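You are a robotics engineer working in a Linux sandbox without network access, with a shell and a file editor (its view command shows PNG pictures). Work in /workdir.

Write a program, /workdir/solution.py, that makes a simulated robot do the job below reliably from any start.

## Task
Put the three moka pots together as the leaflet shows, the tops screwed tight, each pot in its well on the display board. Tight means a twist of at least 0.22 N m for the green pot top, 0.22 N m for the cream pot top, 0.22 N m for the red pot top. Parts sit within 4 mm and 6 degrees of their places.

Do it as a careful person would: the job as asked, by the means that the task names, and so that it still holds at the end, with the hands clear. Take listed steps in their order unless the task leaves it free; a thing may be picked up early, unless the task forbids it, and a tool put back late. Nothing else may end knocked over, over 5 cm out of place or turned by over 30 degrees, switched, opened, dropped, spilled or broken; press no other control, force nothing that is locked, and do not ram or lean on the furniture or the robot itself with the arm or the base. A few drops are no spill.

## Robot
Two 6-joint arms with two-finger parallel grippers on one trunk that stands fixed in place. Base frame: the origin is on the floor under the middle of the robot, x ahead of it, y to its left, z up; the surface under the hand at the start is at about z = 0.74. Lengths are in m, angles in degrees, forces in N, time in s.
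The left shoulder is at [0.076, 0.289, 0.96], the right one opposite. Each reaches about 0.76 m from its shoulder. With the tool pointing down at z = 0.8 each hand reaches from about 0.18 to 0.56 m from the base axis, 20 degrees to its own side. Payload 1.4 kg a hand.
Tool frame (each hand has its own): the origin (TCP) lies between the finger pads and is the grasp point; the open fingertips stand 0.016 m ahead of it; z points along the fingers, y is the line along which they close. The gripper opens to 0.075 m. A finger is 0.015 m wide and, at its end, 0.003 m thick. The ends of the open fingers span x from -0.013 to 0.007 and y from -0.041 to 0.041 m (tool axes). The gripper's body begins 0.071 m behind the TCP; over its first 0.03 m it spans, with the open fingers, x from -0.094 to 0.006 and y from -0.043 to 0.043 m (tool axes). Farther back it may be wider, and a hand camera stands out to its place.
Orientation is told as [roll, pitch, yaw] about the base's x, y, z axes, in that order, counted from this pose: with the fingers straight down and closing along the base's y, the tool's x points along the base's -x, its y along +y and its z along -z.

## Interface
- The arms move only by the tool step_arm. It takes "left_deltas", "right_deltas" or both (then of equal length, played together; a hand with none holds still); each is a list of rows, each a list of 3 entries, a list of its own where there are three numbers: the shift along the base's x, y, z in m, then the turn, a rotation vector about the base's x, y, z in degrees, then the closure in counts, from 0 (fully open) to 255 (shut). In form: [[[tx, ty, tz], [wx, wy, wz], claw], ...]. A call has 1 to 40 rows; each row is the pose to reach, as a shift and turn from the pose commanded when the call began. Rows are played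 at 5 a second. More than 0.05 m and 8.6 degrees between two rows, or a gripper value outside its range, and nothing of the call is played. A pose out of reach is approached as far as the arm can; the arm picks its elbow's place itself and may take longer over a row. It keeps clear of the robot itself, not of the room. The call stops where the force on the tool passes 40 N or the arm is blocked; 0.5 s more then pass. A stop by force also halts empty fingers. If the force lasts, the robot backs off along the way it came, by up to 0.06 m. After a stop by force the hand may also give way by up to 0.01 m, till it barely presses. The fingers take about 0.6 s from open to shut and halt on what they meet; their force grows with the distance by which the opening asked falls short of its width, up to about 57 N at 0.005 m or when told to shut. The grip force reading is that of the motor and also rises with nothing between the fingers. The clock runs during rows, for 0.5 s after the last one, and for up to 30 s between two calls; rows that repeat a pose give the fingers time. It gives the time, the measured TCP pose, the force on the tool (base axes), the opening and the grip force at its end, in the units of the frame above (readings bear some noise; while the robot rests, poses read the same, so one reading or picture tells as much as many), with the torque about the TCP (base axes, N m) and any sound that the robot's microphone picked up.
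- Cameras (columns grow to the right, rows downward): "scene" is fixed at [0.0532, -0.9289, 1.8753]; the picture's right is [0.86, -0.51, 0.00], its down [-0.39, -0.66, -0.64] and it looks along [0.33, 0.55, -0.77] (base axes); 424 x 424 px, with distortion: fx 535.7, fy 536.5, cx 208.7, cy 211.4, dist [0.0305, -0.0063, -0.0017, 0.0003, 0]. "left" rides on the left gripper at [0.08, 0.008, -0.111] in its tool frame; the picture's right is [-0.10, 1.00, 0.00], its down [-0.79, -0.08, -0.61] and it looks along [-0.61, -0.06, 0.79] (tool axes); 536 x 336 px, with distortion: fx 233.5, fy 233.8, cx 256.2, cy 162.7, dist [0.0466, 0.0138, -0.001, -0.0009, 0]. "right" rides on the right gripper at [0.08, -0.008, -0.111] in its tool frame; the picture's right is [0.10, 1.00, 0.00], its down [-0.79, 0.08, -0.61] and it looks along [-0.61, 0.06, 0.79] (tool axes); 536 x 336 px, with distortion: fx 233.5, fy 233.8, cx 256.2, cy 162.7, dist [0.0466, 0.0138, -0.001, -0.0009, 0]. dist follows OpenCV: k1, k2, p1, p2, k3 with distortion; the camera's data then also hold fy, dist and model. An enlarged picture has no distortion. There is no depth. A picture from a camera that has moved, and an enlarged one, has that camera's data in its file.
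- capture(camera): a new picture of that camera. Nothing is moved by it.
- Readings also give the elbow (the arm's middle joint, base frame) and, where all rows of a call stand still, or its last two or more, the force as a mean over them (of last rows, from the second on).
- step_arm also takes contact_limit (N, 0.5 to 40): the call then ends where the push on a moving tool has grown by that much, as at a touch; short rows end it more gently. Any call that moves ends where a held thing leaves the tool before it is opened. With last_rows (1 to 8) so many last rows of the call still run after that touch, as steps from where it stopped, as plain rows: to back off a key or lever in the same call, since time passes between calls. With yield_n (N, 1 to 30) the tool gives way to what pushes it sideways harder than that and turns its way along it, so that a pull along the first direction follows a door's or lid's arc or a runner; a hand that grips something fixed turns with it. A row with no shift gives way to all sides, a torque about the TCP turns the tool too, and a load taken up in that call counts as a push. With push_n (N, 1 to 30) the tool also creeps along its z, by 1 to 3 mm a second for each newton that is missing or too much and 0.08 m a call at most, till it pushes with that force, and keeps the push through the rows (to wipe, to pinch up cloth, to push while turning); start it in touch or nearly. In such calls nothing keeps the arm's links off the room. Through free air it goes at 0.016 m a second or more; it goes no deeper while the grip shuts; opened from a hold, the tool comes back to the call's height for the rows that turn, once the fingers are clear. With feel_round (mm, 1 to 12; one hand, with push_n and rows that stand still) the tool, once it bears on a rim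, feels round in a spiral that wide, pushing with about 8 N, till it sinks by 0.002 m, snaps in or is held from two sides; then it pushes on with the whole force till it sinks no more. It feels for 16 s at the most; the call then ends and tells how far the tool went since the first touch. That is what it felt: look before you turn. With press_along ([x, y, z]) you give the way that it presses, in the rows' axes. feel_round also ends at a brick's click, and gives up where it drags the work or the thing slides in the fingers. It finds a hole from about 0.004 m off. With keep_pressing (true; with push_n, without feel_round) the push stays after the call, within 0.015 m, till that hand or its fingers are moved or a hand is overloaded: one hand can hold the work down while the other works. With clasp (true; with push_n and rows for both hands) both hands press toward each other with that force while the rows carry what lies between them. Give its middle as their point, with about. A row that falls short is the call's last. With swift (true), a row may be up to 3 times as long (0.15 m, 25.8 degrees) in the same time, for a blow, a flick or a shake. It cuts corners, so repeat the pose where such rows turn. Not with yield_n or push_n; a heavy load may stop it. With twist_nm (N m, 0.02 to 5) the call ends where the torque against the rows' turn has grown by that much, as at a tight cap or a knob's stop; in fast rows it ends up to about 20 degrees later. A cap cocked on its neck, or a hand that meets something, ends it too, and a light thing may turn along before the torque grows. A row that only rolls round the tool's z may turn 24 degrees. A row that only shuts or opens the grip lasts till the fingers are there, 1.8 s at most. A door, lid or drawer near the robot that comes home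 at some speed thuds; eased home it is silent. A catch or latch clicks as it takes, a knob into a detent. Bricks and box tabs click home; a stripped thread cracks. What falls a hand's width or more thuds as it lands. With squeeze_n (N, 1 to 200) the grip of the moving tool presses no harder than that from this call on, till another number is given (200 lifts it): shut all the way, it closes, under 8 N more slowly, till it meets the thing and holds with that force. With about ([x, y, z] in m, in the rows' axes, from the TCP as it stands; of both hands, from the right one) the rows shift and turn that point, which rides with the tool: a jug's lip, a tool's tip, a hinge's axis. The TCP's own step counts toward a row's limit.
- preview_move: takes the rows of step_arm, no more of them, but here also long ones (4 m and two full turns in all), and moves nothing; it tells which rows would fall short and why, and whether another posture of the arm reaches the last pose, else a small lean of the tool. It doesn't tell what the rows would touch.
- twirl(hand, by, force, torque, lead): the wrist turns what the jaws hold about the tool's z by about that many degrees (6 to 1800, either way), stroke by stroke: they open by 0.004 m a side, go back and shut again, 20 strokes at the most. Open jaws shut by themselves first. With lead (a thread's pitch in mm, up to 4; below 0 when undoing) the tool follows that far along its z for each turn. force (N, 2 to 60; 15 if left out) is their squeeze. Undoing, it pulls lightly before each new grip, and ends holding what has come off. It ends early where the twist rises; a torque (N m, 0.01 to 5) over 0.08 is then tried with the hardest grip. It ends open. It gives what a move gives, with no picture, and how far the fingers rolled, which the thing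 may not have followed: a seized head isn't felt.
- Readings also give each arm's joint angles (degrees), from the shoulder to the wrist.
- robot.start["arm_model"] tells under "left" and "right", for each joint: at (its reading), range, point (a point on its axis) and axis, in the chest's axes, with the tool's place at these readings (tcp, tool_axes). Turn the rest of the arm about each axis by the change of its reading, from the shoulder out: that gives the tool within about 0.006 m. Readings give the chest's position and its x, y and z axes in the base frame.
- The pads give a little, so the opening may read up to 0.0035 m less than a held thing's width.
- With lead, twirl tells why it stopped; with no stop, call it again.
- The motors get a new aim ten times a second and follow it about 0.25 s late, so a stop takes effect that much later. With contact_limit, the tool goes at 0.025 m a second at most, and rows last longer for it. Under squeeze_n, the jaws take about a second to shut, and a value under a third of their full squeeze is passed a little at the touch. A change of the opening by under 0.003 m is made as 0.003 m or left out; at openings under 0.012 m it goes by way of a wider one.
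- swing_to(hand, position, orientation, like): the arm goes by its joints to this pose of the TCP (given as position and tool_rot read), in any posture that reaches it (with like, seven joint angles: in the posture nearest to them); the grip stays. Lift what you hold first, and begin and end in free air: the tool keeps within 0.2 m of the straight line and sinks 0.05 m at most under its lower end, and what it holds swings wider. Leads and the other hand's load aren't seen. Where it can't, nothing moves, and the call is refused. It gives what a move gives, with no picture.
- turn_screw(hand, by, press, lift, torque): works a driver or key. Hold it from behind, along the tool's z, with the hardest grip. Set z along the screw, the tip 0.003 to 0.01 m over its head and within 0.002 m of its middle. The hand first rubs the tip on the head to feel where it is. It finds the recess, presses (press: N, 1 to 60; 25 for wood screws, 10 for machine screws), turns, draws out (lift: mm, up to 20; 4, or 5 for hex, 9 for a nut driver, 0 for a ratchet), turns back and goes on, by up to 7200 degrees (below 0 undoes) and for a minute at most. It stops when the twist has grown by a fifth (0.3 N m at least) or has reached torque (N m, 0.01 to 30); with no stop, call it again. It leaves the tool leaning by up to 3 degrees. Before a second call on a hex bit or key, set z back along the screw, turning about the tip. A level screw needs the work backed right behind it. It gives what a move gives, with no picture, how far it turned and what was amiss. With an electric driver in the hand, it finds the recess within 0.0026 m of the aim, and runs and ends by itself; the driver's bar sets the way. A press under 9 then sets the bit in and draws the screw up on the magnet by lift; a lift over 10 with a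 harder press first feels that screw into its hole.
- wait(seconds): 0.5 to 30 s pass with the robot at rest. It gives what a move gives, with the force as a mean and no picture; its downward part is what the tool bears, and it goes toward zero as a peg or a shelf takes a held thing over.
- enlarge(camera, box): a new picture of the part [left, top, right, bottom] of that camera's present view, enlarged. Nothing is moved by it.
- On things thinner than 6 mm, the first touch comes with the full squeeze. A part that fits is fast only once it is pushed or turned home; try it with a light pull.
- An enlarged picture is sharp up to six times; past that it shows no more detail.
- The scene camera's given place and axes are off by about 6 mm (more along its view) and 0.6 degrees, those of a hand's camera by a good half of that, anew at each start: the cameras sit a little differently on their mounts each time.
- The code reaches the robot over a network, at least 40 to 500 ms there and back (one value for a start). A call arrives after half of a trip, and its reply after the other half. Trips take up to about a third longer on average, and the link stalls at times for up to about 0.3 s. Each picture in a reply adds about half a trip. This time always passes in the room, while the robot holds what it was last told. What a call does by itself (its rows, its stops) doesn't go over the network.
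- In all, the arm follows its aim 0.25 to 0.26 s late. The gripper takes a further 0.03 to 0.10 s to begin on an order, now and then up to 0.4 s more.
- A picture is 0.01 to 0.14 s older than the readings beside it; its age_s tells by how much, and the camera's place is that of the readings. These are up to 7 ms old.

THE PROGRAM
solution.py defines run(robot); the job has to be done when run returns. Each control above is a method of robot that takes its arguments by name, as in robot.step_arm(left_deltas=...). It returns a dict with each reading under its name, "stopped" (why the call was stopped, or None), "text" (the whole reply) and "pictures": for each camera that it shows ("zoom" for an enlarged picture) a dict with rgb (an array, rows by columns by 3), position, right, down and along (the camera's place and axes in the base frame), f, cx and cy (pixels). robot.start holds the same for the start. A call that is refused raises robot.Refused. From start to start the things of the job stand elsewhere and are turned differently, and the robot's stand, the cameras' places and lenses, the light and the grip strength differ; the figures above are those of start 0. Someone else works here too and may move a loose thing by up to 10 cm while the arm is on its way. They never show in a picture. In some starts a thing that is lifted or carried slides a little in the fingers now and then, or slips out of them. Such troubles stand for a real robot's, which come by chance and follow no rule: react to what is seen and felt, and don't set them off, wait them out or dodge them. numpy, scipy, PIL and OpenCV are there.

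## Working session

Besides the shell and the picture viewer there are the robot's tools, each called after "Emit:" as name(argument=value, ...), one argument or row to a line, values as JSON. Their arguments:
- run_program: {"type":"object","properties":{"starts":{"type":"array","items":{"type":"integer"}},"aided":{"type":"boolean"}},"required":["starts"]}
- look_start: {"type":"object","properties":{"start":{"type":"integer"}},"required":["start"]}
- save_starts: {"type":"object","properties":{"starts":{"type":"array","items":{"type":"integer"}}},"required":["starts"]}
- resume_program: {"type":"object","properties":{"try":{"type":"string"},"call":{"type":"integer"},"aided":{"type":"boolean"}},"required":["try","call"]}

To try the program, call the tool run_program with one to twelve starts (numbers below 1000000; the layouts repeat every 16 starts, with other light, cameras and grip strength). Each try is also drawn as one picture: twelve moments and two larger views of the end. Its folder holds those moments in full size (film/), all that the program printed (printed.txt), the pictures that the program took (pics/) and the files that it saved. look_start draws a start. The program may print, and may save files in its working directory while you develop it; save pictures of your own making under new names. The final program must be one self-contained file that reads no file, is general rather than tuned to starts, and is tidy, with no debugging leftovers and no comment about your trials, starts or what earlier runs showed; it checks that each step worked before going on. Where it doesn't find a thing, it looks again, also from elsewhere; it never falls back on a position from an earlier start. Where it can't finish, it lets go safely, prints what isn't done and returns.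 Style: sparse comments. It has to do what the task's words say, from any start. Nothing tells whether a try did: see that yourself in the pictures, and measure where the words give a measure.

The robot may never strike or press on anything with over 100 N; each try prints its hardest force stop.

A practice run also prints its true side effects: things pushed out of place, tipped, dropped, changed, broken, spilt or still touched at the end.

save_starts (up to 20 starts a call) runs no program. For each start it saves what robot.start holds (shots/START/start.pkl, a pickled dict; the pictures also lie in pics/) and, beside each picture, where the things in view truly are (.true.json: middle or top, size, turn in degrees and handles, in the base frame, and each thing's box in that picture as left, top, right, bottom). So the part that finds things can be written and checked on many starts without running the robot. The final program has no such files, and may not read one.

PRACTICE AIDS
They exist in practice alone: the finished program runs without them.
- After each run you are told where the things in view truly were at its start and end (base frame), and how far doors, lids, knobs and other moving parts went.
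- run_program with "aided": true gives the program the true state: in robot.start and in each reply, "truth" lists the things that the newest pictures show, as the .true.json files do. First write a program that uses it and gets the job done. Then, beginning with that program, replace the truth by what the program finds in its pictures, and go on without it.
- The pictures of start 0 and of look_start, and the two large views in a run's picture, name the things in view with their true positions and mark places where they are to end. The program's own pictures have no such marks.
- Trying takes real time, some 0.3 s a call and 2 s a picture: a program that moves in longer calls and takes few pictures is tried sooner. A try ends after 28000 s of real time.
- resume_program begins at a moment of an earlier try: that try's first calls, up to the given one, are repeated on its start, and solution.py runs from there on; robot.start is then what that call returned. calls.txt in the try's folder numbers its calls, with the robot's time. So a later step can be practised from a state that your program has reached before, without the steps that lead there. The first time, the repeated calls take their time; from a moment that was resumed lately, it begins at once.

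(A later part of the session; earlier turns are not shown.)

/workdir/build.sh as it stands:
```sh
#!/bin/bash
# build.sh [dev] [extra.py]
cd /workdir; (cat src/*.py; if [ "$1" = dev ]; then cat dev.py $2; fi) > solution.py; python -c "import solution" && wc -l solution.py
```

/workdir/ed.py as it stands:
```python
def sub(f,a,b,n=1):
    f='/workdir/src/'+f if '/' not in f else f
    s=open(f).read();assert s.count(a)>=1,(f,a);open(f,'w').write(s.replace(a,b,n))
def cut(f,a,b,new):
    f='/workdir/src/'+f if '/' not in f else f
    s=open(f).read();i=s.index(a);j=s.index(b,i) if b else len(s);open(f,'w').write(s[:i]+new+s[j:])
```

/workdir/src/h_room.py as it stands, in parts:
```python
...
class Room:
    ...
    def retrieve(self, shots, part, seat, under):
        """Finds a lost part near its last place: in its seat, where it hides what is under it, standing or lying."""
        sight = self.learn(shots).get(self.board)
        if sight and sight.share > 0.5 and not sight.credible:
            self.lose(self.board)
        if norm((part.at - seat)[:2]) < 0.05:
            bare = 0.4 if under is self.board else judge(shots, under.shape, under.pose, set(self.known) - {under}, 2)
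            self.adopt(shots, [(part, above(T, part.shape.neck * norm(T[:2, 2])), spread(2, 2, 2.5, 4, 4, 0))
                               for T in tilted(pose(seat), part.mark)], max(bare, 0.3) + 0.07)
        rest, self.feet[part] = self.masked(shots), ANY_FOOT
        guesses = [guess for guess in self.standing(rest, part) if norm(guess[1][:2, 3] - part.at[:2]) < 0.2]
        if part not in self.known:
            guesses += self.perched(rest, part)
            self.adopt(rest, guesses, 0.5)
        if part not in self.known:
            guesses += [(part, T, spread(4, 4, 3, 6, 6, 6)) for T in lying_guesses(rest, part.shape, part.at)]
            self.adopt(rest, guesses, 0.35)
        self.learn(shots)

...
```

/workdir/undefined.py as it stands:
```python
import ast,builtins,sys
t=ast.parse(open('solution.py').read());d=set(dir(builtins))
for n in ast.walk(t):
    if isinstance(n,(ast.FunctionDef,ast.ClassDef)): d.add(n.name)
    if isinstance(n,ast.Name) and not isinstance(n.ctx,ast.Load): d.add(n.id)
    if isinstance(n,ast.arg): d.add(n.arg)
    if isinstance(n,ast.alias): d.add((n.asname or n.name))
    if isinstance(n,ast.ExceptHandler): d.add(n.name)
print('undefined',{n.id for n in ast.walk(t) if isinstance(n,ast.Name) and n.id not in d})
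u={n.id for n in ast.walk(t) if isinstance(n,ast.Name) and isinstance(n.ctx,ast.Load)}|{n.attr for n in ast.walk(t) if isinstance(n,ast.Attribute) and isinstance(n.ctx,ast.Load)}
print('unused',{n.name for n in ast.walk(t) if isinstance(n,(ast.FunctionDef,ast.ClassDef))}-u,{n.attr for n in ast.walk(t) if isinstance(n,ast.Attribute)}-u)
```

```bash
cd /workdir; cat src/a_geom.py src/b_shapes2.py src/c_view.py src/f_arm.py
```

```text
"""Puts three moka pots together on their display board: boilers, funnels, plates, tops, lids.

The parts are found by laying their outlines on the pictures' edges; the same fits calibrate the arms and cameras.
"""

import contextlib
import copy
import functools
import itertools
import math
from collections import namedtuple

import cv2
import numpy as np
from scipy import ndimage
from scipy.spatial.transform import Rotation

UP = np.array([0.0, 0.0, 1.0])
DEG = math.pi / 180
CUBE = np.array([(x, y, z) for x in (-1, 1) for y in (-1, 1) for z in (-1, 1)], float)


def rot(v):
    return cv2.Rodrigues(np.asarray(v, float))[0]


def rotvec(R):
    return Rotation.from_matrix(R).as_rotvec()


def rot_y(a):
    return rot((0, a, 0))


def rot_z(a):
    return rot((0, 0, a))


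def wrap(a):
    return (a + math.pi) % (2 * math.pi) - math.pi


def norm(v):
    return float(np.linalg.norm(v))


def unit(v):
    return np.asarray(v, float) / max(norm(v), 1e-12)


def lattice(*axes):
    return np.stack(np.meshgrid(*axes), -1).reshape(-1, len(axes))


def pose(p=(0, 0, 0), R=None):
    T = np.eye(4)
    T[:3, 3] = p
    if R is not None:
        T[:3, :3] = R
    return T


def inv(T):
    return pose(-T[:3, :3].T @ T[:3, 3], T[:3, :3].T)


def apply(T, pts):
    return np.asarray(pts) @ T[:3, :3].T + T[:3, 3]


def above(T, height):
    return pose(height * UP) @ T


def yaw_of(T):
    return math.atan2(-T[0, 1], T[1, 1])


def leaning(T, degrees):
    return T[2, 2] < math.cos(degrees * DEG)


def righting(T):
    """The least turn that stands the z axis of a pose upright."""
    axis = np.cross(T[:3, 2], UP)
    return rot(unit(axis) * math.atan2(norm(axis), T[2, 2]))


def blend(A, B, s):
    turn = rot(s * rotvec(B[:3, :3] @ A[:3, :3].T))
    return pose(A[:3, 3] + s * (B[:3, 3] - A[:3, 3]), turn @ A[:3, :3])


class Gripper:
    """The hand in its own frame: z from the TCP back to the wrist, x away from the camera."""

    kind, radius, mark = "gripper", 0.04, np.zeros(3)
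    opening, tip = 0.075, 0.016
    sections = ((-16, 6, 0, 3), (10, 29, 1.3, 7.4), (40, 59, 3, 19.7), (53, 94, 4, 24), (72, 94, 4, 24))
    edges = (((-6.2, 3.4, -13), (-6.2, 6.9, 7), 12), ((-6.2, 8.5, 13), (-6.2, 19.75, 40), 16),
             ((-3, 0, -15.7), (3, 0, -15.7), 3), ((9, 0.1, -11.8), (23, 0.25, 4.45), 10),
             ((-5.8, 0.6, -16.4), (-5.8, 1.9, -16.4), 4))

    def __init__(self, gap):
        self.gap = gap

    def on_finger(self, side, pts):
        return (np.asarray(pts) / 1000 + (0, self.gap / 2, 0)) * (1, side, 1)

    def outline(self, eye, spacing=None):
        return joined([(*segment(*self.on_finger(side, (a, b)), n), 1)
                       for side in (-1, 1) for a, b, n in self.edges])

    def solids(self):
        """Corners of the convex pieces of the fingers and the body."""
        slices = [[(x, y, z) for x in (-6.2, far) for y in (inner, outer)] for z, far, inner, outer in self.sections]
        pieces = [self.on_finger(side, a + b) for side in (-1, 1) for a, b in zip(slices, slices[1:])]
        return pieces + [np.array([(x, y, z) for x in (-0.007, 0.097) for y in (-0.045, 0.045) for z in (0.056, 0.1)])]

    def balls(self):
        """Centres and radii of balls that make up the hand, what its fingers sweep, its camera and the wrist."""
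        plates = [(x, outer, z) for z, far, _, outer in self.sections for x in np.linspace(-6, far, 5)]
        plates += [(a + b) / 2 for a, b in zip(np.array(plates), plates[5:15])]
        balls = [(*p, 0) for side in (-1, 1) for p in self.on_finger(side, plates)]
        balls += [(*p, 0) for side in (-0.6, -0.2, 0.2, 0.6) for p in self.on_finger(side, plates[::5] + plates[4::5])]
        balls += [(x, y, 0.08, 0.02) for x in (0.01, 0.045, 0.08) for y in (-0.03, 0, 0.03)]
        balls += [(0.044, 0, z, 0.045) for z in (0.12, 0.16, 0.2, 0.24)]
        balls += [(-0.088, 0, 0.122, 0.026), (-0.045, 0, 0.121, 0.02)]
        return np.hsplit(np.array(balls), [3])


# ---------------------------------------------------------------- pictures

def sample(image, uv):
    flat = np.asarray(uv, np.float32).reshape(-1, 2)
    rows = -(-len(flat) // 1024)
    grid = np.resize(flat, (max(rows, 1), 1024, 2))
    out = cv2.remap(image, grid, None, cv2.INTER_LINEAR, borderMode=cv2.BORDER_REPLICATE)
    return out.reshape(-1, *image.shape[2:])[:len(flat)].reshape(*np.shape(uv)[:-1], *image.shape[2:])


def edge_field(image):
    """Edge strength, saturated, as a vector at twice the edge normal's angle."""
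    a = b = 0
    for channel in range(3):
        tone = np.log(image[..., channel] + 40)
        gx, gy = cv2.Scharr(tone, -1, 1, 0, scale=1 / 32), cv2.Scharr(tone, -1, 0, 1, scale=1 / 32)
        a, b = a + gx * gx - gy * gy, b + 2 * gx * gy
    power = cv2.magnitude(a, b)
    level = 0.5 * power + cv2.GaussianBlur(power, (0, 0), 2) + 0.03 ** 2
    return cv2.merge([a / level, b / level])


class View:
    """A picture with its lens; all points are given in the camera's own frame."""

    def __init__(self, picture):
        self.rgb = np.asarray(picture["rgb"], np.uint8)
        self.size = np.array(self.rgb.shape[1::-1])
        self.focal = np.array([picture["f"], picture.get("fy", picture["f"])])
        self.centre = np.array([picture["cx"], picture["cy"]]) - 0.5
        self.dist = np.asarray(picture.get("dist", np.zeros(5)), float)
        axes = np.array([picture["right"], picture["down"], picture["along"]]).T
        self.given = pose(picture["position"], Rotation.from_matrix(axes).as_matrix())
        self.smooth = cv2.GaussianBlur(self.rgb.astype(np.float32), (0, 0), 0.7)
        self.clear = np.ones(self.rgb.shape[:2], np.float32)
        self.clear[:3] = self.clear[-3:] = self.clear[:, :3] = self.clear[:, -3:] = 0
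        self.fields = {}

    def project(self, pts):
        pts = np.asarray(pts)
        xy = np.clip(pts[..., :2] / np.maximum(pts[..., 2:], 1e-3), -3, 3)
        if self.dist.any():
            k1, k2, p1, p2, k3 = self.dist
            x, y = xy[..., 0], xy[..., 1]
            rr = np.minimum(x * x + y * y, 2.2)
            gain = 1 + rr * (k1 + rr * (k2 + rr * k3))
            xy = np.stack([x * gain + 2 * p1 * x * y + p2 * (rr + 2 * x * x),
                           y * gain + 2 * p2 * x * y + p1 * (rr + 2 * y * y)], -1)
        return xy * self.focal + self.centre

    def cover(self, solids):
        mask = np.zeros(self.clear.shape, np.uint8)
        for corners in solids:
            cv2.fillConvexPoly(mask, cv2.convexHull(np.round(self.project(corners)).astype(np.int32)), 1)
        self.clear = self.clear * (1 - cv2.dilate(mask, np.ones((5, 5), np.uint8)))

    def trace(self, pts, tangents):
        """Pixels and unit normals of edge points."""
        uv = self.project(pts)
        t = self.project(pts + 1e-4 * tangents) - uv
        t /= np.linalg.norm(t, axis=-1, keepdims=True) + 1e-12
        return uv, t[..., ::-1] * (1, -1)

    def field(self, blur=0.0):
        if blur not in self.fields:
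            self.fields[blur] = cv2.GaussianBlur(self.field(), (0, 0), blur) if blur else edge_field(self.smooth)
        return self.fields[blur]

    def support(self, uv, normals, blur=0.0):
        f = sample(self.field(blur), uv)
        nx, ny = normals[..., 0], normals[..., 1]
        return f[..., 0] * (nx * nx - ny * ny) + f[..., 1] * 2 * nx * ny

    def quality(self, pts, tangents, weights):
        """How well an outline lies on edges; edges of one direction alone count for little."""
        uv, normals = self.trace(pts, tangents)
        support, weights = self.support(uv, normals), balanced(normals, weights)
        by_direction = weights * (circle(1, 0, 9)[0][:, :2] @ normals.T) ** 2
        return float(min(support @ weights, 1.6 * (by_direction @ support / by_direction.sum(1)).min()))

    def edges(self, uv, normals, reach):
        """Offset of the nearest clear edge along each normal, and its weight."""
        steps = np.arange(-math.ceil(reach) - 1.5, math.ceil(reach) + 1.6, 0.5)
        line = uv[:, None] + steps[:, None] * normals[:, None]
        along = (normals[:, ::-1] * (1, -1))[:, None]
        colour = sum(sample(self.smooth, line + k * along) for k in (-1, 0, 1)) / 3
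        slope = np.linalg.norm(colour[:, 3:] - colour[:, :-3], axis=2) / 1.5
        where = (steps[3:] + steps[:-3])[1:-1] / 2
        before, here, after = slope[:, :-2], slope[:, 1:-1], slope[:, 2:]
        peak = (here >= before) & (here > after)
        best = (peak * np.sqrt(here) * np.exp(-0.5 * (where / (0.7 * reach)) ** 2)).argmax(1)
        i = np.arange(len(uv))
        a, b, c = before[i, best], here[i, best], after[i, best]
        offset = where[best] + 0.25 * np.clip((c - a) / (2 * b - a - c + 1e-6), -1, 1)
        return offset, peak[i, best] * b * b / (b * b + 50)


def balanced(normals, weights):
    """Weights that sum to one and give each direction of edge about the same say."""
    alike = np.maximum(4 * (normals @ normals.T) ** 2 - 3, 0)
    weights = weights / (alike @ weights + 0.05 * weights.sum())
    return weights / weights.sum()


def shifted(T, x, pivot):
    """T moved by x: a shift, and a turn about the pivot, both in the frame that T lies in."""
    R = rot(x[3:])
    return pose(pivot + x[:3] - R @ pivot, R) @ T


def visible_outline(view, shape, T, blockers=(), spacing=0.002):
    pts, tangents, weights = shape.outline(inv(T)[:3, 3], spacing)
    pts, tangents = apply(T, pts), tangents @ T[:3, :3].T
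    seen = (sample(view.clear, view.project(pts)) > 0.99) & (pts[:, 2] > 0.02)
    for other, place in blockers:
        back = inv(place)
        seen &= ~other.hides(apply(back, pts), back[:3, 3])
    share = weights[seen].sum() / max(weights.sum(), 1e-9)
    return pts[seen], tangents[seen], weights[seen], share


def edge_slopes(view, pts, tangents, pivot):
    """Pixels and normals of edge points, and how they move along these with a motion about the pivot."""
    uv, normals = view.trace(pts, tangents)
    slope = np.stack([((view.project(pts + 1e-5 * e) - uv) * normals).sum(1) for e in np.eye(3)], 1) / 1e-5
    return uv, normals, np.hstack([slope, np.cross(pts - pivot, slope)])


def edge_equations(view, pts, tangents, weights, pivot, reach):
    """Normal equations for the small motion about the pivot that lays the points on edges."""
    uv, normals, J = edge_slopes(view, pts, tangents, pivot)
    offset, strength = view.edges(uv, normals, reach)
    w = weights * strength / (1 + (offset / (0.35 * reach)) ** 2) ** 2
    return J.T @ (J * w[:, None]), J.T @ (w * offset)


# ---------------------------------------------------------------- the arms

class Trouble(Exception):
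    """A step did not work out."""


class Stopped(Trouble):
    """A move ended early."""


def reading(reply, side):
    return pose(reply[side + "_position"], Rotation.from_euler("xyz", reply[side + "_tool_rot"], True).as_matrix())


def distance(A, B, shift, turn):
    """The way from A to B, counted in steps of this shift (m) or turn (degrees)."""
    return max(norm(B[:3, 3] - A[:3, 3]) / shift, norm(rotvec(B[:3, :3] @ A[:3, :3].T)) / DEG / turn)


class Arm:
    def __init__(self, robot, estimate, name):
        self.robot, self.name, self.side = robot, name, 1 if name == "left" else -1
        self.chain = Chain(estimate, self.side, robot.start["chest position"])
        self.fingers = Frame(estimate, Gripper(Gripper.opening)).put(np.eye(4), np.zeros((6, 6)), self.chain)
        self.note(robot.start)
        self.command, self.claw = self.read, 0
        self.mount = inv(self.read) @ View(robot.start["pictures"][name]).given
        self.camera = Camera(estimate, robot, name).put(self.mount, spread(2.7, 2.7, 3, 0.25, 0.25, 0.25), self.chain)

    def note(self, reply):
        self.read = reading(reply, self.name)
        self.force = np.array(reply[self.name + "_contact_force"])
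        self.torque = np.array(reply[self.name + "_torque"])
        self.gap = self.fingers.shape.gap = reply[self.name + "_finger_gap"]
        self.chain.set(self.chain.solve(self.read))

    @property
    def pose(self):
        return self.chain.pose

    def picture(self, box=None):
        """A picture of the hand's camera, with the fingers measured and then masked."""
        view = self.camera.picture(box)
        self.read = view.given @ inv(self.mount)
        self.chain.set(self.chain.solve(self.read))
        self.camera.measure(view, self.fingers)
        view.cover([apply(inv(self.camera.local), corners) for corners in self.fingers.shape.solids()])
        return view

    def solids(self, q=None):
        """Corners of boxes round the arm's links."""
        frames = self.chain.frames(self.chain.angles if q is None else q)
        joints = [self.chain.base - 0.05 * UP] + [T[:3, 3] for T in frames[1:5]]
        links = [np.vstack([a + 0.04 * CUBE, b + 0.04 * CUBE]) for a, b in zip(joints, joints[1:])]
        hand = [(0.045, 0, 0.1) + CUBE * (0.06, 0.065, 0.115), (-0.05, 0, 0.122) + CUBE * (0.06, 0.03, 0.025)]
        return links + [apply(frames[6], corners) for corners in hand]

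    def play(self, aims, **options):
        """Plays poses, given as they are read, as rows."""
        for k in range(0, len(aims), 40):
            rows = [[(T[:3, 3] - self.command[:3, 3]).tolist(),
                     (rotvec(T[:3, :3] @ self.command[:3, :3].T) / DEG).tolist(), self.claw] for T in aims[k:k + 40]]
            try:
                reply = self.robot.step_arm(**{self.name + "_deltas": rows}, **options)
            except self.robot.Refused as refusal:
                raise Trouble(f"the {self.name} arm refused a move: {refusal}") from None
            self.note(reply)
            self.command = self.read if reply["stopped"] else aims[k:k + 40][-1]
            if reply["stopped"]:
                raise Stopped(reply["stopped"])
            if "out of reach" in reply["text"]:
                self.anchor(reply)

    def anchor(self, reply):
        """After a row that fell short, makes the pose that was reached the commanded one."""
        self.command = self.read
        with contextlib.suppress(self.robot.Refused):
            self.note(self.robot.swing_to(hand=self.name, position=reply[self.name + "_position"],
                                          orientation=reply[self.name + "_tool_rot"],
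                                          like=reply[self.name + "_joint angles"]))

    def aim(self, T):
        q = self.chain.angles_for(T)
        if q is None:
            raise Trouble(f"a pose is out of the {self.name} arm's reach")
        return self.chain.frames(q)[6]

    def line(self, aim, step, **options):
        n = max(1, math.ceil(distance(self.command, aim, step, 7)))
        self.play([blend(self.command, aim, (i + 1) / n) for i in range(n)], **options)

    def move(self, T, step=0.02, **options):
        self.line(self.aim(T), step, **options)

    def ease(self, T):
        """Comes down to T so slowly that the hand trails steadily."""
        over = above(T, 0.01)
        if self.chain.angles_for(over) is not None:
            self.move(over)
        self.move(T, 0.004)

    def stir(self, radius):
        turns = np.linspace(0, 6 * math.pi, 25)
        self.play([pose(rot_z(a) @ (radius * math.sin(a / 6), 0, 0)) @ self.command for a in turns])

    def creep(self, T, **options):
        """Moves slowly by what is left from where the hand is to T."""
        aim = self.aim(T)
        self.line(pose(np.clip(self.command[:3, 3] - self.read[:3, 3], -0.005, 0.005)) @ aim, 0.004, **options)

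    def bend(self, q1):
        q0, n = self.chain.solve(self.command), 1
        while np.abs(q1 - q0).max() > 0.2 * DEG:
            aims = [self.chain.frames(q0 + (q1 - q0) * i / n)[6] for i in range(n + 1)]
            worst = max(distance(a, b, 0.04, 8) for a, b in zip(aims, aims[1:]))
            if worst < 1:
                return self.play(aims[1:])
            n = math.ceil(n * worst + 0.01)

    def open_to(self, gap):
        """Sets the opening for the moves to come."""
        self.claw = int(np.clip(round(255 * (1 - gap / Gripper.opening)), 0, 255))

    def grip(self, gap, squeeze=200):
        self.open_to(gap)
        self.play([self.command], squeeze_n=squeeze)
```

```bash
cd /workdir; cat src/d_model.py src/e_camera.py
```

```text
# ---------------------------------------------------------------- estimation

def spread(*sigmas):
    """Covariance of a pose from three sigmas in mm and three in degrees."""
    return np.diag((np.array(sigmas, float) * ([0.001] * 3 + [DEG] * 3)) ** 2)


def motion(A, B, point):
    """The small motion about a point that takes pose A to pose B."""
    M = B @ inv(A)
    return np.concatenate([apply(M, point) - point, rotvec(M[:3, :3])])


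def twice(R):
    return np.kron(np.eye(2), R)


def lever(arm):
    """Carries a small motion over to a pivot that lies farther by this arm."""
    M = np.eye(6)
    M[:3, 3:] = np.cross(np.eye(3), arm).T
    return M


class Filter:
    """One Kalman filter over the errors of the arms, the cameras and the things."""

    def __init__(self):
        self.cov = np.zeros((0, 0))
        self.slots = {}

    def reset(self, owner, cov):
        if owner not in self.slots:
            self.slots[owner] = slice(len(self.cov), len(self.cov) + len(cov))
            self.cov = np.pad(self.cov, (0, len(cov)))
        s = self.slots[owner]
        self.cov[s] = self.cov[:, s] = 0
        self.cov[s, s] = cov

    def loosen(self, owner, cov):
        self.cov[self.slots[owner], self.slots[owner]] += cov

    def state(self):
        return self.cov.copy(), {owner: dict(vars(owner)) for owner in self.slots}

    def restore(self, cov, owners):
        self.cov = cov.copy()
        for owner, values in owners.items():
            vars(owner).update(values)

    def slope(self, frame, against, point):
        """How the motion of one frame against another depends on all errors."""
        J = np.zeros((6, len(self.cov)))
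        for sign, f in ((1, frame), (-1, against)):
            while f is not None:
                J[:, self.slots[f]] += sign * f.slope(point)
                f = f.parent
        return J

    def update(self, J, information, pull):
        gain = self.cov @ J.T @ np.linalg.inv(np.eye(len(J)) + information @ J @ self.cov @ J.T)
        self.cov -= gain @ information @ J @ self.cov
        self.cov = (self.cov + self.cov.T) / 2
        change = gain @ pull
        for owner, s in self.slots.items():
            owner.correct(change[s])


class Frame:
    """An uncertain pose, in the room or riding on another frame."""

    def __init__(self, estimate, shape=None):
        self.estimate, self.shape = estimate, shape
        self.local, self.parent = None, None
        self.mark = np.zeros(3) if shape is None else shape.mark

    def put(self, local, cov, parent=None):
        self.local, self.parent = local, parent
        self.estimate.reset(self, cov)
        return self

    @property
    def pose(self):
        return self.local if self.parent is None else self.parent.pose @ self.local

    @property
    def at(self):
        return self.pose[:3, 3]

    @property
    def held(self):
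        return isinstance(self.parent, Chain)

    def slope(self, point):
        M = lever(point - apply(self.pose, self.mark))
        return M if self.parent is None else M @ twice(self.parent.pose[:3, :3])

    def correct(self, x):
        self.local = shifted(self.local, x, apply(self.local, self.mark))


class Chain:
    """The links of an arm, and the errors by which the hand's true pose differs from its reading."""

    parent = None
    axes = np.array([(0, 0, 1), (0, 1, 0), (0, 1, 0), (0, 1, 0), (1, 0, 0), (0, 0, 1)], float)
    links = np.array([(0, 0, 0), (0.02, 0, 0), (0, 0, 0.264), (0.245, 0, 0.06), (0, 0, -0.074), (0, 0, 0)])
    foot, wrist = np.array([0.06, 0.3, 0]), np.array([0.044, 0, 0.1663])
    sigmas = np.concatenate([[0.0045] * 3, [0.001] * 18, DEG * np.array(
        [2, 2, 2, 2, 2, 4] + [0.15] * 6 + [0, 1, 1, 10, 10, 0] + [0.8, 0.8])])

    def __init__(self, estimate, side, chest):
        self.base = chest + self.foot * (1, side, 1)
        ends = DEG * np.array([[148 * side, -88, -62, -178, -88, -118], [-173 * side, 118, 85, -2, 88, 118]])
        self.low, self.high = ends.min(0), ends.max(0)
        self.estimate, self.angles = estimate, np.zeros(6)
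        self.forget()

    def forget(self):
        self.errors = np.zeros(len(self.sigmas))
        self.estimate.reset(self, np.diag(self.sigmas ** 2))
        self.set(self.angles)

    def frames(self, q, shifts=np.zeros((7, 3)), lean=(0, 0)):
        out = [pose(self.base, rot((*lean, 0)))]
        for link, shift, axis, angle in zip(self.links, shifts, self.axes, q):
            out.append(out[-1] @ pose(link + shift, rot(axis * angle)))
        return out[1:] + [out[-1] @ pose(shifts[6] - self.wrist)]

    def solve(self, T):
        """Joint angles of a pose as it is read; the arm is stretched out toward one that is too far."""
        w = apply(T, self.wrist) - self.base
        swing = math.atan2(w[1], w[0])
        M = rot_z(-swing) @ T[:3, :3]
        pitch = math.atan2(M[0, 2], M[2, 2])
        upper, fore, drop = self.links[2, 2], norm(self.links[3]), -self.links[4, 2]
        r, z = norm(w[:2]) - self.links[1, 0] + drop * math.sin(pitch), w[2] + drop * math.cos(pitch)
        d = min(max(math.hypot(r, z), 0.05), upper + fore - 1e-6)
        shoulder = math.atan2(r, z) - math.acos((upper ** 2 + d * d - fore ** 2) / (2 * upper * d))
        elbow = (math.asin((upper ** 2 + fore ** 2 - d * d) / (2 * upper * fore))
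                 + math.atan2(self.links[3, 2], self.links[3, 0]))
        return np.array([swing, shoulder, elbow, pitch - shoulder - elbow,
                         -math.asin(np.clip(M[1, 2], -1, 1)), math.atan2(M[1, 0], M[1, 1])])

    def truly(self, q, errors=None):
        shifts, offsets, gains, sags, lean = np.split(self.errors if errors is None else errors, (21, 27, 33, 39))
        frames = np.array(self.frames(q))
        axes = np.einsum("kij,kj->ki", frames[:6, :3, :3], self.axes)
        loads = np.cross(axes, apply(frames[6], (0.044, 0, 0.1)) - frames[:6, :3, 3])[:, 2]
        return self.frames(q + offsets + gains * q + sags * loads, shifts.reshape(7, 3), lean)[6]

    def angles_for(self, T, margin=0.0):
        """The angles to command so that the hand truly gets to T; None if there are none."""
        aim = T
        for _ in range(3):
            q = self.solve(aim)
            aim = self.frames(q)[6] @ inv(self.truly(q)) @ T
        q = self.solve(aim)
        return q if (q > self.low + margin).all() and (q < self.high - margin).all() else None

    def heading(self, point):
        return math.atan2(point[1] - self.base[1], point[0] - self.base[0])

    def drift(self, share):
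        self.estimate.loosen(self, np.diag((share * self.sigmas) ** 2))

    def set(self, q):
        self.angles, self.pose, self.slopes = q, self.truly(q), None

    def slope(self, point):
        if self.slopes is None:
            self.slopes = np.array([motion(self.pose, self.truly(self.angles, self.errors + e), self.pose[:3, 3])
                                    for e in 1e-5 * np.eye(len(self.errors))]).T / 1e-5
        return lever(point - self.pose[:3, 3]) @ self.slopes

    def correct(self, x):
        self.errors = self.errors + x
        self.pose = self.truly(self.angles)


def search(view, pts, tangents, weights, pivot, cov, count=120, step=1.5):
    """The likely motion about the pivot that lays the outline best on the picture's edges."""
    pick = slice(None, None, max(1, len(pts) // count))
    pts, tangents, weights = pts[pick], tangents[pick], weights[pick] / weights[pick].sum()
    values, vectors = np.linalg.eigh(cov)
    root = vectors * np.sqrt(np.maximum(values, 0))
    J = edge_slopes(view, pts, tangents, pivot)[2] @ root
    values, vectors = np.linalg.eigh(2 * J.T @ (J * weights[:, None]))
    pixels, ways = np.sqrt(np.maximum(values[3:], 1e-9)), (root @ vectors[:, 3:]).T

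    def support(x):
        R = Rotation.from_rotvec(x[:, 3:]).as_matrix().transpose(0, 2, 1)
        traced = view.trace((pts - pivot) @ R + (pivot + x[:, :3])[:, None], tangents @ R)
        return view.support(*traced, 0.9 * 1.5 ** round(math.log(pitch / step, 1.5))) @ weights

    best, extent, pitch = np.zeros(3), 3.5 * pixels, step
    while np.prod(2 * (extent // pitch) + 1) > 6000:
        pitch *= 1.2
    while True:
        axes = [np.arange(-(e // pitch), e // pitch + 1) * pitch / p for e, p in zip(extent, pixels)]
        grid = best + lattice(*axes)
        score = np.concatenate([support(x) for x in np.array_split(grid @ ways, 1 + len(grid) // 100)])
        best = grid[(score * np.exp(-0.015 * (grid ** 2).sum(1))).argmax()]
        if pitch <= step:
            return best @ ways
        extent, pitch = np.minimum(extent, 1.5 * pitch), max(step, pitch / 2.5)


Fit = namedtuple("Fit", "information pull quality share points pose")


def fit(view, shape, T, cov, blockers=()):
    """Lays a shape that is expected at T (camera frame) on the picture.

    Gives the information and pull of its edges, their quality, the share and number of them in view, and its pose.
    """
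    pivot = apply(T, shape.mark)
    spacing = float(np.clip(3 * norm(pivot) / view.focal[0], 0.001, 0.003))
    pts, tangents, weights, share = visible_outline(view, shape, T, blockers, spacing)
    if len(pts) < 20:
        return None
    x = search(view, pts, tangents, weights, pivot, cov)
    for reaches in ((3, 2.2), (1.8, 1.5, 1.5)):
        placed = shifted(T, x, pivot)
        pts, tangents, weights, share = visible_outline(view, shape, placed, blockers, spacing)
        if len(pts) < 20:
            return None
        for reach in reaches:
            M = shifted(T, x, pivot) @ inv(placed)
            outline = apply(M, pts), tangents @ M[:3, :3].T
            information, pull = edge_equations(view, *outline, weights, pivot + x[:3], reach)
            pull = pull + information @ x
            x = cov @ np.linalg.solve(np.eye(6) + information @ cov, pull)
    return Fit(information, pull, view.quality(*outline, weights), share, len(pts), shifted(T, x, pivot))


def tilted(T, mark):
    """The pose, and poses that are tilted all round about the mark."""
    tilts = [(0, 0, 0), *circle(10 * DEG, 0, 6)[0], *circle(20 * DEG, 0, 12)[0]]
    return [T @ pose(mark, rot(tilt)) @ pose(-mark) for tilt in tilts]


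Sight = namedtuple("Sight", "quality share credible")
SURE = 0.55


def in_line(shape, mark, other, other_mark):
    """Whether two shapes with these marks (camera frame) may overlap in a picture."""
    sizes = sum(math.hypot(s.radius, s.mark[2]) / norm(m) for s, m in ((shape, mark), (other, other_mark)))
    return norm(unit(mark) - unit(other_mark)) < sizes


class Camera(Frame):
    def __init__(self, estimate, robot, name):
        super().__init__(estimate)
        self.robot, self.name = robot, name

    def picture(self, box=None):
        if box is None:
            return View(self.robot.capture(camera=self.name)["pictures"][self.name])
        return View(self.robot.enlarge(camera=self.name, box=[int(b) for b in box])["pictures"]["zoom"])

    def mosaic(self, area):
        """One sharp picture of the points of an area, put together from enlarged ones."""
        whole = self.picture()
        seen = apply(inv(whole.given), area)
        uv = whole.project(seen)
        uv = uv[((uv > 0) & (uv < whole.size - 1)).all(1)]
        zoom = float(np.clip(np.median(seen[:, 2]) / whole.focal[0] / 0.0008, 2, 5))
        low, side = np.floor(uv.min(0)), int(whole.size.min() / zoom)
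        size = tuple(int(n) for n in (uv.max(0) - low) * zoom)
        f, centre = whole.focal[0] * zoom, (whole.centre - low) * zoom
        total = np.zeros((*size[::-1], 4), np.float32)
        for cell in np.unique((uv - low) // (side - 8), axis=0):
            corner = np.clip(low + cell * (side - 8) - 4, 0, whole.size - side)
            tile = self.picture([*corner, *(corner + side)])
            fade = np.minimum(cv2.distanceTransform(tile.clear.astype(np.uint8), cv2.DIST_C, 3), 12)[..., None]
            scale = f / tile.focal[0]
            warp = np.column_stack([scale * np.eye(2), centre - scale * tile.centre])
            total += cv2.warpAffine(np.dstack([tile.rgb * fade, fade]), warp, size)
        right, down, along, position = whole.given[:3].T
        view = View({"rgb": total[..., :3] / np.maximum(total[..., 3:], 1e-3), "f": f, "cx": centre[0] + 0.5,
                     "cy": centre[1] + 0.5, "right": right, "down": down, "along": along, "position": position})
        view.clear *= total[..., 3] > 3
        return view

    def expectation(self, thing, point=None):
        J = twice(self.pose[:3, :3].T) @ self.estimate.slope(
            thing, self, apply(thing.pose, thing.mark) if point is None else point)
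        return J, J @ self.estimate.cov @ J.T

    def in_view(self, view, things):
        """The things that reach into the picture, each with its pose and with what may hide it."""
        back = inv(self.pose)
        poses = {t: back @ t.pose for t in things}
        marks = {t: apply(T, t.mark) for t, T in poses.items()}
        found = []
        for t in things:
            outside = np.abs(view.project(marks[t]) - view.size / 2) - view.size / 2
            if marks[t][2] > 0.03 and outside.max() < view.focal[0] * t.shape.radius / marks[t][2]:
                near = [o for o in things if o is not t and in_line(t.shape, marks[t], o.shape, marks[o])]
                found.append((t, poses[t], [(o.shape, poses[o]) for o in near]))
        return found

    def align(self, view, things):
        """A first, coarse fit of the camera to all that it sees."""
        found = self.in_view(view, things)
        outlines = [visible_outline(view, t.shape, T, blockers) for t, T, blockers in found]
        if sum(len(o[0]) for o in outlines) < 40:
            return
        pts, tangents, weights = (np.concatenate([o[k] for o in outlines]) for k in range(3))
        pivot = pts.mean(0)
        J = np.average([self.expectation(f[0], apply(self.pose, pivot))[0] for f in found], 0,
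                       [len(o[0]) for o in outlines])
        cov = J @ self.estimate.cov @ J.T
        slopes = edge_slopes(view, pts, tangents, pivot)[2]
        information = slopes.T @ slopes / len(pts)
        if np.trace(information @ cov) > 3 ** 2:
            x = search(view, pts, tangents, weights, pivot, cov, 400)
            self.estimate.update(J, information / 2, information @ x / 2)

    def measure(self, view, thing, blockers=(), doubted=False):
        """Fits one thing and, if the fit is credible, learns from it; a doubted one may have shifted or tilted."""
        J, cov = self.expectation(thing)
        T = inv(self.pose) @ thing.pose
        floor = spread(0.15, 0.15, 0.9, 0.3, 0.3, 0.3) * max(1.0, norm(T[:3, 3]) / view.focal[0] / 0.0005) ** 2
        result = fit(view, thing.shape, T, cov + 4 * floor, blockers)
        if result is None:
            return Sight(0.0, 0.0, False)
        information, pull, quality, share, points, _ = result
        if doubted and quality < SURE and isinstance(thing.shape, Round):
            fits = [fit(view, thing.shape, P, spread(4, 4, 4, 4, 4, 4), blockers) for P in tilted(T, thing.mark)]
            best = max([result] + [f for f in fits if f and f.share > 0.4], key=lambda f: f.quality)
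            if best.quality > max(0.45, quality + 0.13):
                thing.local = thing.local @ inv(T) @ best.pose
                self.estimate.loosen(thing, spread(3, 3, 3, 4, 4, 4))
                return self.measure(view, thing, blockers)
        damping = np.linalg.inv(np.eye(6) + information @ floor)
        information, pull = damping @ information, damping @ pull
        x = np.linalg.solve(information + np.linalg.inv(100 * (cov + floor)), pull)
        surprise = x @ np.linalg.solve(np.eye(6) + information @ cov, information @ x)
        credible = quality > 0.28 and (share > 0.2 or points > 80) and surprise < 40
        if credible:
            self.estimate.update(J, information, pull)
        return Sight(quality, share, credible)

    def observe(self, view, things, doubted):
        self.align(view, [t for t in things if not t.held])
        found = self.in_view(view, things)
        found.sort(key=lambda f: -f[0].shape.radius / norm(f[1][:3, 3]))
        return {thing: self.measure(view, thing, blockers, thing in doubted) for thing, _, blockers in found}
```

```bash
cd /workdir; cat > tmp/e.py <<'EOF'
from ed import *
sub('src/h_room.py','''"""Finds a lost part near its last place: in its seat, where it hides what is under it, standing or lying."""''','''"""Finds a lost part near its last place: in its seat, standing, perched on another part or lying."""''')
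EOF
PYTHONPATH=. python tmp/e.py; ./build.sh; python undefined.py; awk 'length>120' solution.py; grep -n "LOG\|truth\|pickle\|open(" solution.py; cp solution.py tmp/final_candidate3.py; cat tmp/r0.txt tmp/r1.txt | wc -l; grep WRONG tmp/r0.txt tmp/r1.txt
```

```text
1927 solution.py
undefined set()
unused set() set()
70
tmp/r0.txt:107_69 funnel True d 27 tilt 62/53 good 0.41 bad 0.38 polished 0.21 0.20 93s [] WRONG
tmp/r0.txt:161_134 plate True d 225 tilt 8/0 good 0.00 bad 0.55 polished 0.00 0.38 47s [] WRONG
tmp/r0.txt:161_154 plate True d 179 tilt 39/0 good 0.44 bad 0.65 polished 0.23 0.28 41s [] WRONG
tmp/r0.txt:164_109 boiler False d 94 tilt 0/167 good 0.28 bad 0.33 polished 0.16 0.17 142s [] WRONG
```

Emit:
run_program(
  starts=[167,168,169,170,171,172],
)

```text
start 167: the program ran to its end; ended at 1034 s after 658 calls; force stops 0; side effects: none; picture: runs/042_start167/film.png
truly, at the start (base frame, m): beech display board middle [0.275, -0.072, 0.749], turned -94.0 degrees; small boiler middle [0.43, 0.15, 0.766], turned -70.0 degrees; small coffee funnel middle [0.479, -0.171, 0.768], turned -99.0 degrees; small filter plate middle [0.431, -0.001, 0.762], turned -99.0 degrees; green pot lid middle [0.256, -0.494, 0.754], turned 106.0 degrees; medium boiler middle [0.344, 0.286, 0.77], turned 150.0 degrees; medium coffee funnel middle [0.536, 0.084, 0.766], turned 102.0 degrees; medium filter plate middle [0.418, -0.08, 0.762], turned -99.0 degrees; cream pot lid middle [0.301, 0.397, 0.754], turned 118.0 degrees; large boiler middle [0.473, 0.315, 0.774], turned 108.0 degrees; large coffee funnel middle [0.541, 0.167, 0.77], turned -164.0 degrees; large filter plate middle [0.406, -0.159, 0.762], turned -99.0 degrees; red pot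 lid middle [0.441, 0.436, 0.754], turned 72.0 degrees; green pot top middle [0.393, -0.517, 0.773], turned -111.0 degrees; cream pot top middle [0.308, -0.375, 0.777], turned -180.0 degrees; red pot top middle [0.465, -0.3, 0.781], turned -1.0 degrees
truly, at the end (base frame, m): beech display board middle [0.274, -0.073, 0.749], turned -95.0 degrees; small boiler middle [0.289, 0.061, 0.778], turned -136.0 degrees; green pot lid middle [0.29, 0.061, 0.869], turned -61.0 degrees; medium boiler middle [0.28, -0.067, 0.782], turned 138.0 degrees; cream pot lid middle [0.281, -0.068, 0.885], turned 129.0 degrees; large boiler middle [0.269, -0.204, 0.786], turned -49.0 degrees; red pot lid middle [0.269, -0.205, 0.901], turned -14.0 degrees; green pot top middle [0.288, 0.05, 0.827], turned -96.0 degrees; cream pot top middle [0.279, -0.078, 0.839], turned -95.0 degrees; red pot top middle [0.268, -0.215, 0.851], turned -94.0 degrees
all three pots are put together

start 168: the program ran to its end; ended at 1107 s after 609 calls; force stops 0; side effects: none; picture: runs/042_start168/film.png
truly, at the start (base frame, m): beech display board middle [0.291, -0.014, 0.749], turned -87.0 degrees; small boiler middle [0.373, 0.41, 0.766], turned 55.0 degrees; small coffee funnel middle [0.485, -0.1, 0.768], turned -90.0 degrees; small filter plate middle [0.411, 0.06, 0.762], turned -90.0 degrees; green pot lid middle [0.273, -0.433, 0.754], turned 165.0 degrees; medium boiler middle [0.244, 0.25, 0.77], turned -93.0 degrees; medium coffee funnel middle [0.485, 0.06, 0.772], turned -90.0 degrees; medium filter plate middle [0.411, -0.02, 0.762], turned -90.0 degrees; cream pot lid middle [0.255, 0.428, 0.754], turned 18.0 degrees; large boiler middle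 [0.371, 0.276, 0.774], turned -106.0 degrees; large coffee funnel middle [0.509, 0.182, 0.77], turned 100.0 degrees; large filter plate middle [0.411, -0.1, 0.762], turned -90.0 degrees; red pot lid middle [0.628, 0.324, 0.754], turned -149.0 degrees; green pot top middle [0.439, -0.204, 0.773], turned 13.0 degrees; cream pot top middle [0.29, -0.332, 0.777], turned 11.0 degrees; red pot top middle [0.457, -0.366, 0.781], turned -68.0 degrees
truly, at the end (base frame, m): beech display board middle [0.29, -0.015, 0.749], turned -87.0 degrees; small boiler middle [0.289, 0.121, 0.778], turned -122.0 degrees; green pot lid middle [0.289, 0.121, 0.869], turned -84.0 degrees; medium boiler middle [0.295, -0.008, 0.782], turned 142.0 degrees; cream pot lid middle [0.296, -0.008, 0.885], turned -78.0 degrees; large boiler middle [0.302, -0.145, 0.786], turned 168.0 degrees; red pot lid middle [0.303, -0.146, 0.901], turned 146.0 degrees; green pot top middle [0.289, 0.11, 0.827], turned -86.0 degrees; cream pot top middle [0.296, -0.019, 0.839], turned -87.0 degrees; red pot top middle [0.303, -0.156, 0.851], turned -86.0 degrees
small boiler: the small boiler is not where it was
all three pots are put together

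start 169: the program ran to its end; ended at 1176 s after 632 calls; force stops 0; side effects: none; picture: runs/042_start169/film.png
truly, at the start (base frame, m): beech display board middle [0.247, 0.083, 0.749], turned -93.0 degrees; small boiler middle [0.573, 0.256, 0.766], turned 17.0 degrees; small coffee funnel middle [0.504, -0.092, 0.768], turned -86.0 degrees; small filter plate middle [0.419, 0.063, 0.762], turned -86.0 degrees; green pot lid middle [0.248, -0.439, 0.754], turned 4.0 degrees; medium boiler middle [0.334, 0.387, 0.77], turned -178.0 degrees; medium coffee funnel middle [0.493, 0.068, 0.772], turned -86.0 degrees; medium filter plate middle [0.424, -0.017, 0.762], turned -86.0 degrees; cream pot lid middle [0.223, 0.388, 0.754], turned -76.0 degrees; large boiler middle [0.412, 0.249, 0.774], turned 157.0 degrees; large coffee funnel middle [0.498, -0.012, 0.776], turned -86.0 degrees; large filter plate middle [0.43, -0.097, 0.762], turned -86.0 degrees; red pot lid middle [0.478, 0.369, 0.754], turned -22.0 degrees; green pot top middle [0.447, -0.245, 0.773], turned 3.0 degrees; cream pot top middle [0.261, -0.237, 0.777], turned 13.0 degrees; red pot top middle [0.398, -0.416, 0.781], turned 140.0 degrees
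truly, at the end (base frame, m): beech display board middle [0.246, 0.083, 0.749], turned -93.0 degrees; small boiler middle [0.259, 0.216, 0.778], turned 127.0 degrees; green pot lid middle [0.26, 0.217, 0.869], turned 151.0 degrees; medium boiler middle [0.251, 0.087, 0.782], turned -76.0 degrees; cream pot lid middle [0.251, 0.087, 0.885], turned 166.0 degrees; large boiler middle [0.244, -0.049, 0.786], turned -177.0 degrees; red pot lid middle [0.244, -0.049, 0.901], turned -84.0 degrees; green pot top middle [0.258, 0.206, 0.827], turned -98.0 degrees; cream pot top middle [0.25, 0.076, 0.839], turned -93.0 degrees; red pot top middle [0.243, -0.059, 0.851], turned -94.0 degrees
cream top: the cream top is not where it was
all three pots are put together

start 170: the program ran to its end; ended at 1242 s after 613 calls; force stops 0; side effects: none; picture: runs/042_start170/film.png
truly, at the start (base frame, m): beech display board middle [0.316, -0.137, 0.749], turned 93.0 degrees; small boiler middle [0.475, 0.18, 0.766], turned 158.0 degrees; small coffee funnel middle [0.53, -0.127, 0.768], turned -83.0 degrees; small filter plate middle [0.436, 0.022, 0.762], turned -83.0 degrees; green pot lid middle [0.427, -0.495, 0.754], turned -40.0 degrees; medium boiler middle [0.67, 0.159, 0.77], turned 126.0 degrees; medium coffee funnel middle [0.509, 0.032, 0.772], turned -83.0 degrees; medium filter plate middle [0.446, -0.057, 0.762], turned -83.0 degrees; cream pot lid middle [0.325, 0.319, 0.754], turned -42.0 degrees; large boiler middle [0.282, 0.183, 0.774], turned 113.0 degrees; large coffee funnel middle [0.519, -0.048, 0.776], turned -83.0 degrees; large filter plate middle [0.456, -0.136, 0.762], turned -83.0 degrees; red pot lid middle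 [0.449, 0.329, 0.754], turned -178.0 degrees; green pot top middle [0.483, -0.307, 0.773], turned -171.0 degrees; cream pot top middle [0.307, -0.388, 0.777], turned -174.0 degrees; red pot top middle [0.575, -0.464, 0.781], turned -75.0 degrees
truly, at the end (base frame, m): beech display board middle [0.314, -0.137, 0.749], turned 93.0 degrees; small boiler middle [0.316, -0.273, 0.778], turned 44.0 degrees; green pot lid middle [0.317, -0.273, 0.869], turned -5.0 degrees; medium boiler middle [0.31, -0.143, 0.782], turned -23.0 degrees; cream pot lid middle [0.309, -0.143, 0.885], turned -127.0 degrees; large boiler middle [0.304, -0.008, 0.786], turned -139.0 degrees; red pot lid middle [0.305, -0.008, 0.901], turned 126.0 degrees; green pot top middle [0.316, -0.262, 0.827], turned 93.0 degrees; cream pot top middle [0.31, -0.133, 0.839], turned 91.0 degrees; red pot top middle [0.304, 0.003, 0.851], turned 93.0 degrees
all three pots are put together

start 171: the program ran to its end; ended at 1007 s after 622 calls; force stops 0; side effects: none; picture: runs/042_start171/film.png
truly, at the start (base frame, m): beech display board middle [0.337, -0.049, 0.749], turned -85.0 degrees; small boiler middle [0.507, 0.229, 0.766], turned -8.0 degrees; small coffee funnel middle [0.559, -0.157, 0.768], turned -90.0 degrees; small filter plate middle [0.484, 0.002, 0.762], turned -90.0 degrees; green pot lid middle [0.482, -0.472, 0.754], turned 108.0 degrees; medium boiler middle [0.387, 0.238, 0.77], turned -82.0 degrees; medium coffee funnel middle [0.558, 0.003, 0.772], turned -90.0 degrees; medium filter plate middle [0.485, -0.078, 0.762], turned -90.0 degrees; cream pot lid middle [0.285, 0.294, 0.754], turned -115.0 degrees; large boiler middle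 [0.486, 0.127, 0.774], turned -102.0 degrees; large coffee funnel middle [0.559, -0.077, 0.776], turned -90.0 degrees; large filter plate middle [0.485, -0.158, 0.762], turned -90.0 degrees; red pot lid middle [0.511, 0.394, 0.754], turned 125.0 degrees; green pot top middle [0.498, -0.261, 0.773], turned -15.0 degrees; cream pot top middle [0.307, -0.333, 0.777], turned 147.0 degrees; red pot top middle [0.555, -0.352, 0.781], turned 1.0 degrees
truly, at the end (base frame, m): beech display board middle [0.336, -0.05, 0.749], turned -85.0 degrees; small boiler middle [0.33, 0.084, 0.778], turned -120.0 degrees; green pot lid middle [0.33, 0.083, 0.869], turned -175.0 degrees; medium boiler middle [0.34, -0.043, 0.782], turned -3.0 degrees; cream pot lid middle [0.34, -0.045, 0.885], turned -29.0 degrees; large boiler middle [0.353, -0.18, 0.786], turned 147.0 degrees; red pot lid middle [0.353, -0.179, 0.901], turned 62.0 degrees; green pot top middle [0.331, 0.073, 0.827], turned -86.0 degrees; cream pot top middle [0.342, -0.054, 0.839], turned -83.0 degrees; red pot top middle [0.354, -0.191, 0.851], turned -84.0 degrees
all three pots are put together

start 172: the program ran to its end; ended at 1155 s after 659 calls; force stops 0; side effects: none; picture: runs/042_start172/film.png
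truly, at the start (base frame, m): beech display board middle [0.249, 0.039, 0.749], turned -88.0 degrees; small boiler middle [0.594, 0.347, 0.766], turned -159.0 degrees; small coffee funnel middle [0.505, 0.03, 0.762], turned 1.0 degrees; small filter plate middle [0.388, 0.115, 0.762], turned -80.0 degrees; green pot lid middle [0.328, -0.33, 0.754], turned 0.0 degrees; medium boiler middle [0.261, 0.323, 0.77], turned -170.0 degrees; medium coffee funnel middle [0.461, 0.128, 0.772], turned -80.0 degrees; medium filter plate middle [0.401, 0.036, 0.762], turned -80.0 degrees; cream pot lid middle [0.269, 0.434, 0.754], turned 111.0 degrees; large boiler middle [0.373, 0.311, 0.774], turned -78.0 degrees; large coffee funnel middle [0.483, 0.223, 0.77], turned 174.0 degrees; large filter plate middle [0.415, -0.043, 0.762], turned -80.0 degrees; red pot lid middle [0.47, 0.509, 0.754], turned 9.0 degrees; green pot top middle [0.484, -0.19, 0.773], turned 0.0 degrees; cream pot top middle [0.302, -0.217, 0.777], turned 7.0 degrees; red pot top middle [0.546, -0.322, 0.781], turned -59.0 degrees
truly, at the end (base frame, m): beech display board middle [0.247, 0.039, 0.749], turned -88.0 degrees; small boiler middle [0.247, 0.174, 0.778], turned 18.0 degrees; green pot lid middle [0.247, 0.174, 0.869], turned 84.0 degrees; medium boiler middle [0.251, 0.043, 0.782], turned 5.0 degrees; cream pot lid middle [0.251, 0.043, 0.885], turned 15.0 degrees; large boiler middle [0.257, -0.092, 0.786], turned 128.0 degrees; red pot lid middle [0.257, -0.092, 0.901], turned -78.0 degrees; green pot top middle [0.247, 0.163, 0.827], turned -89.0 degrees; cream pot top middle [0.251, 0.032, 0.839], turned -88.0 degrees; red pot top middle [0.258, -0.103, 0.851], turned -86.0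 degrees
medium boiler: the medium boiler is not where it was
all three pots are put together
```

View /workdir/runs/042_start169/film.png

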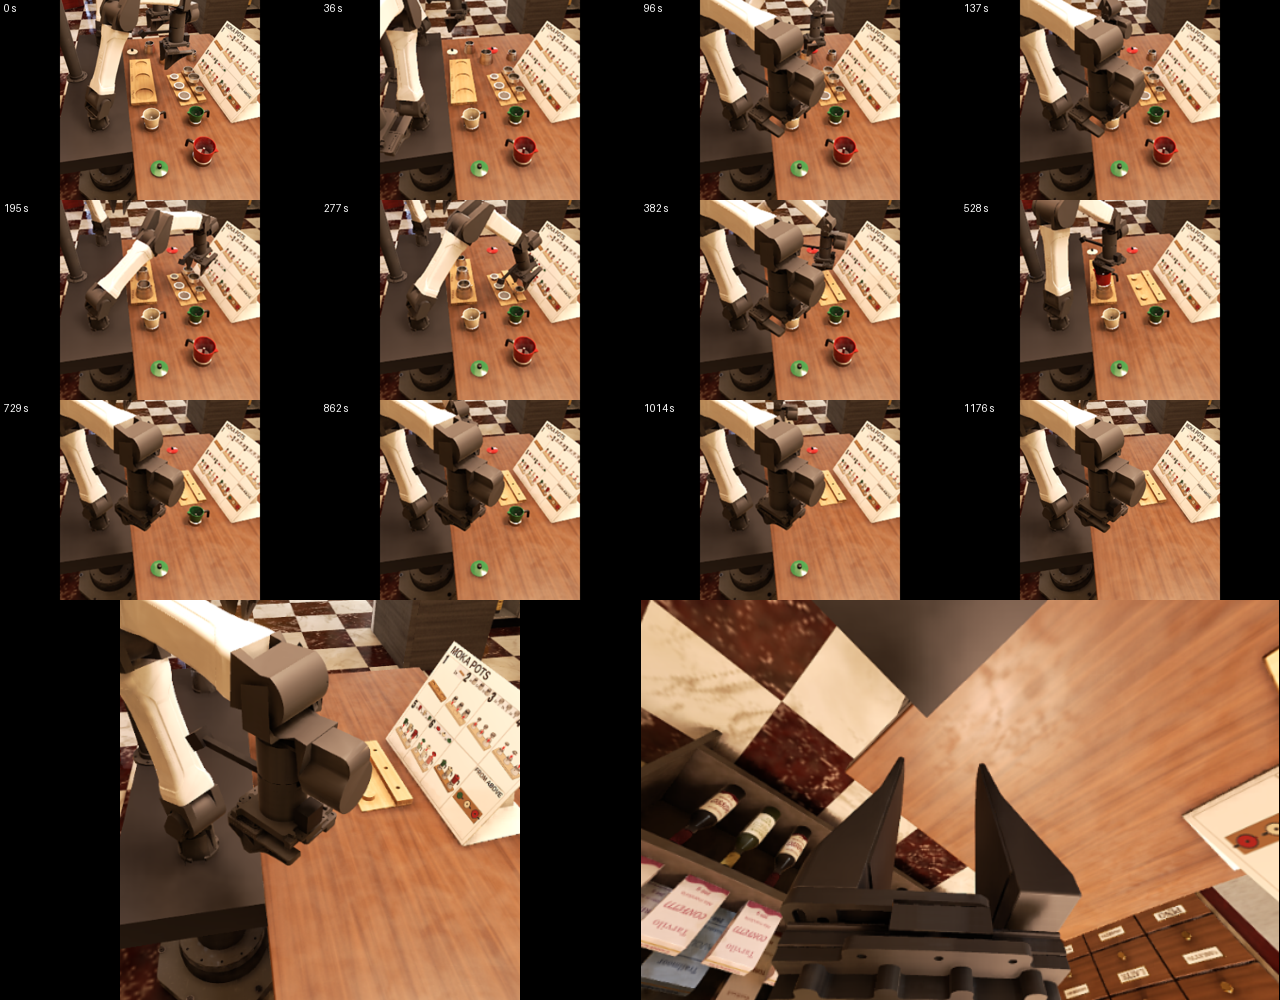

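Emit:
save_starts(
  starts=[169],
)

```text
shots/169: start.pkl, pics/000_scene.true.json, pics/000_right.true.json, pics/000_left.true.json
```

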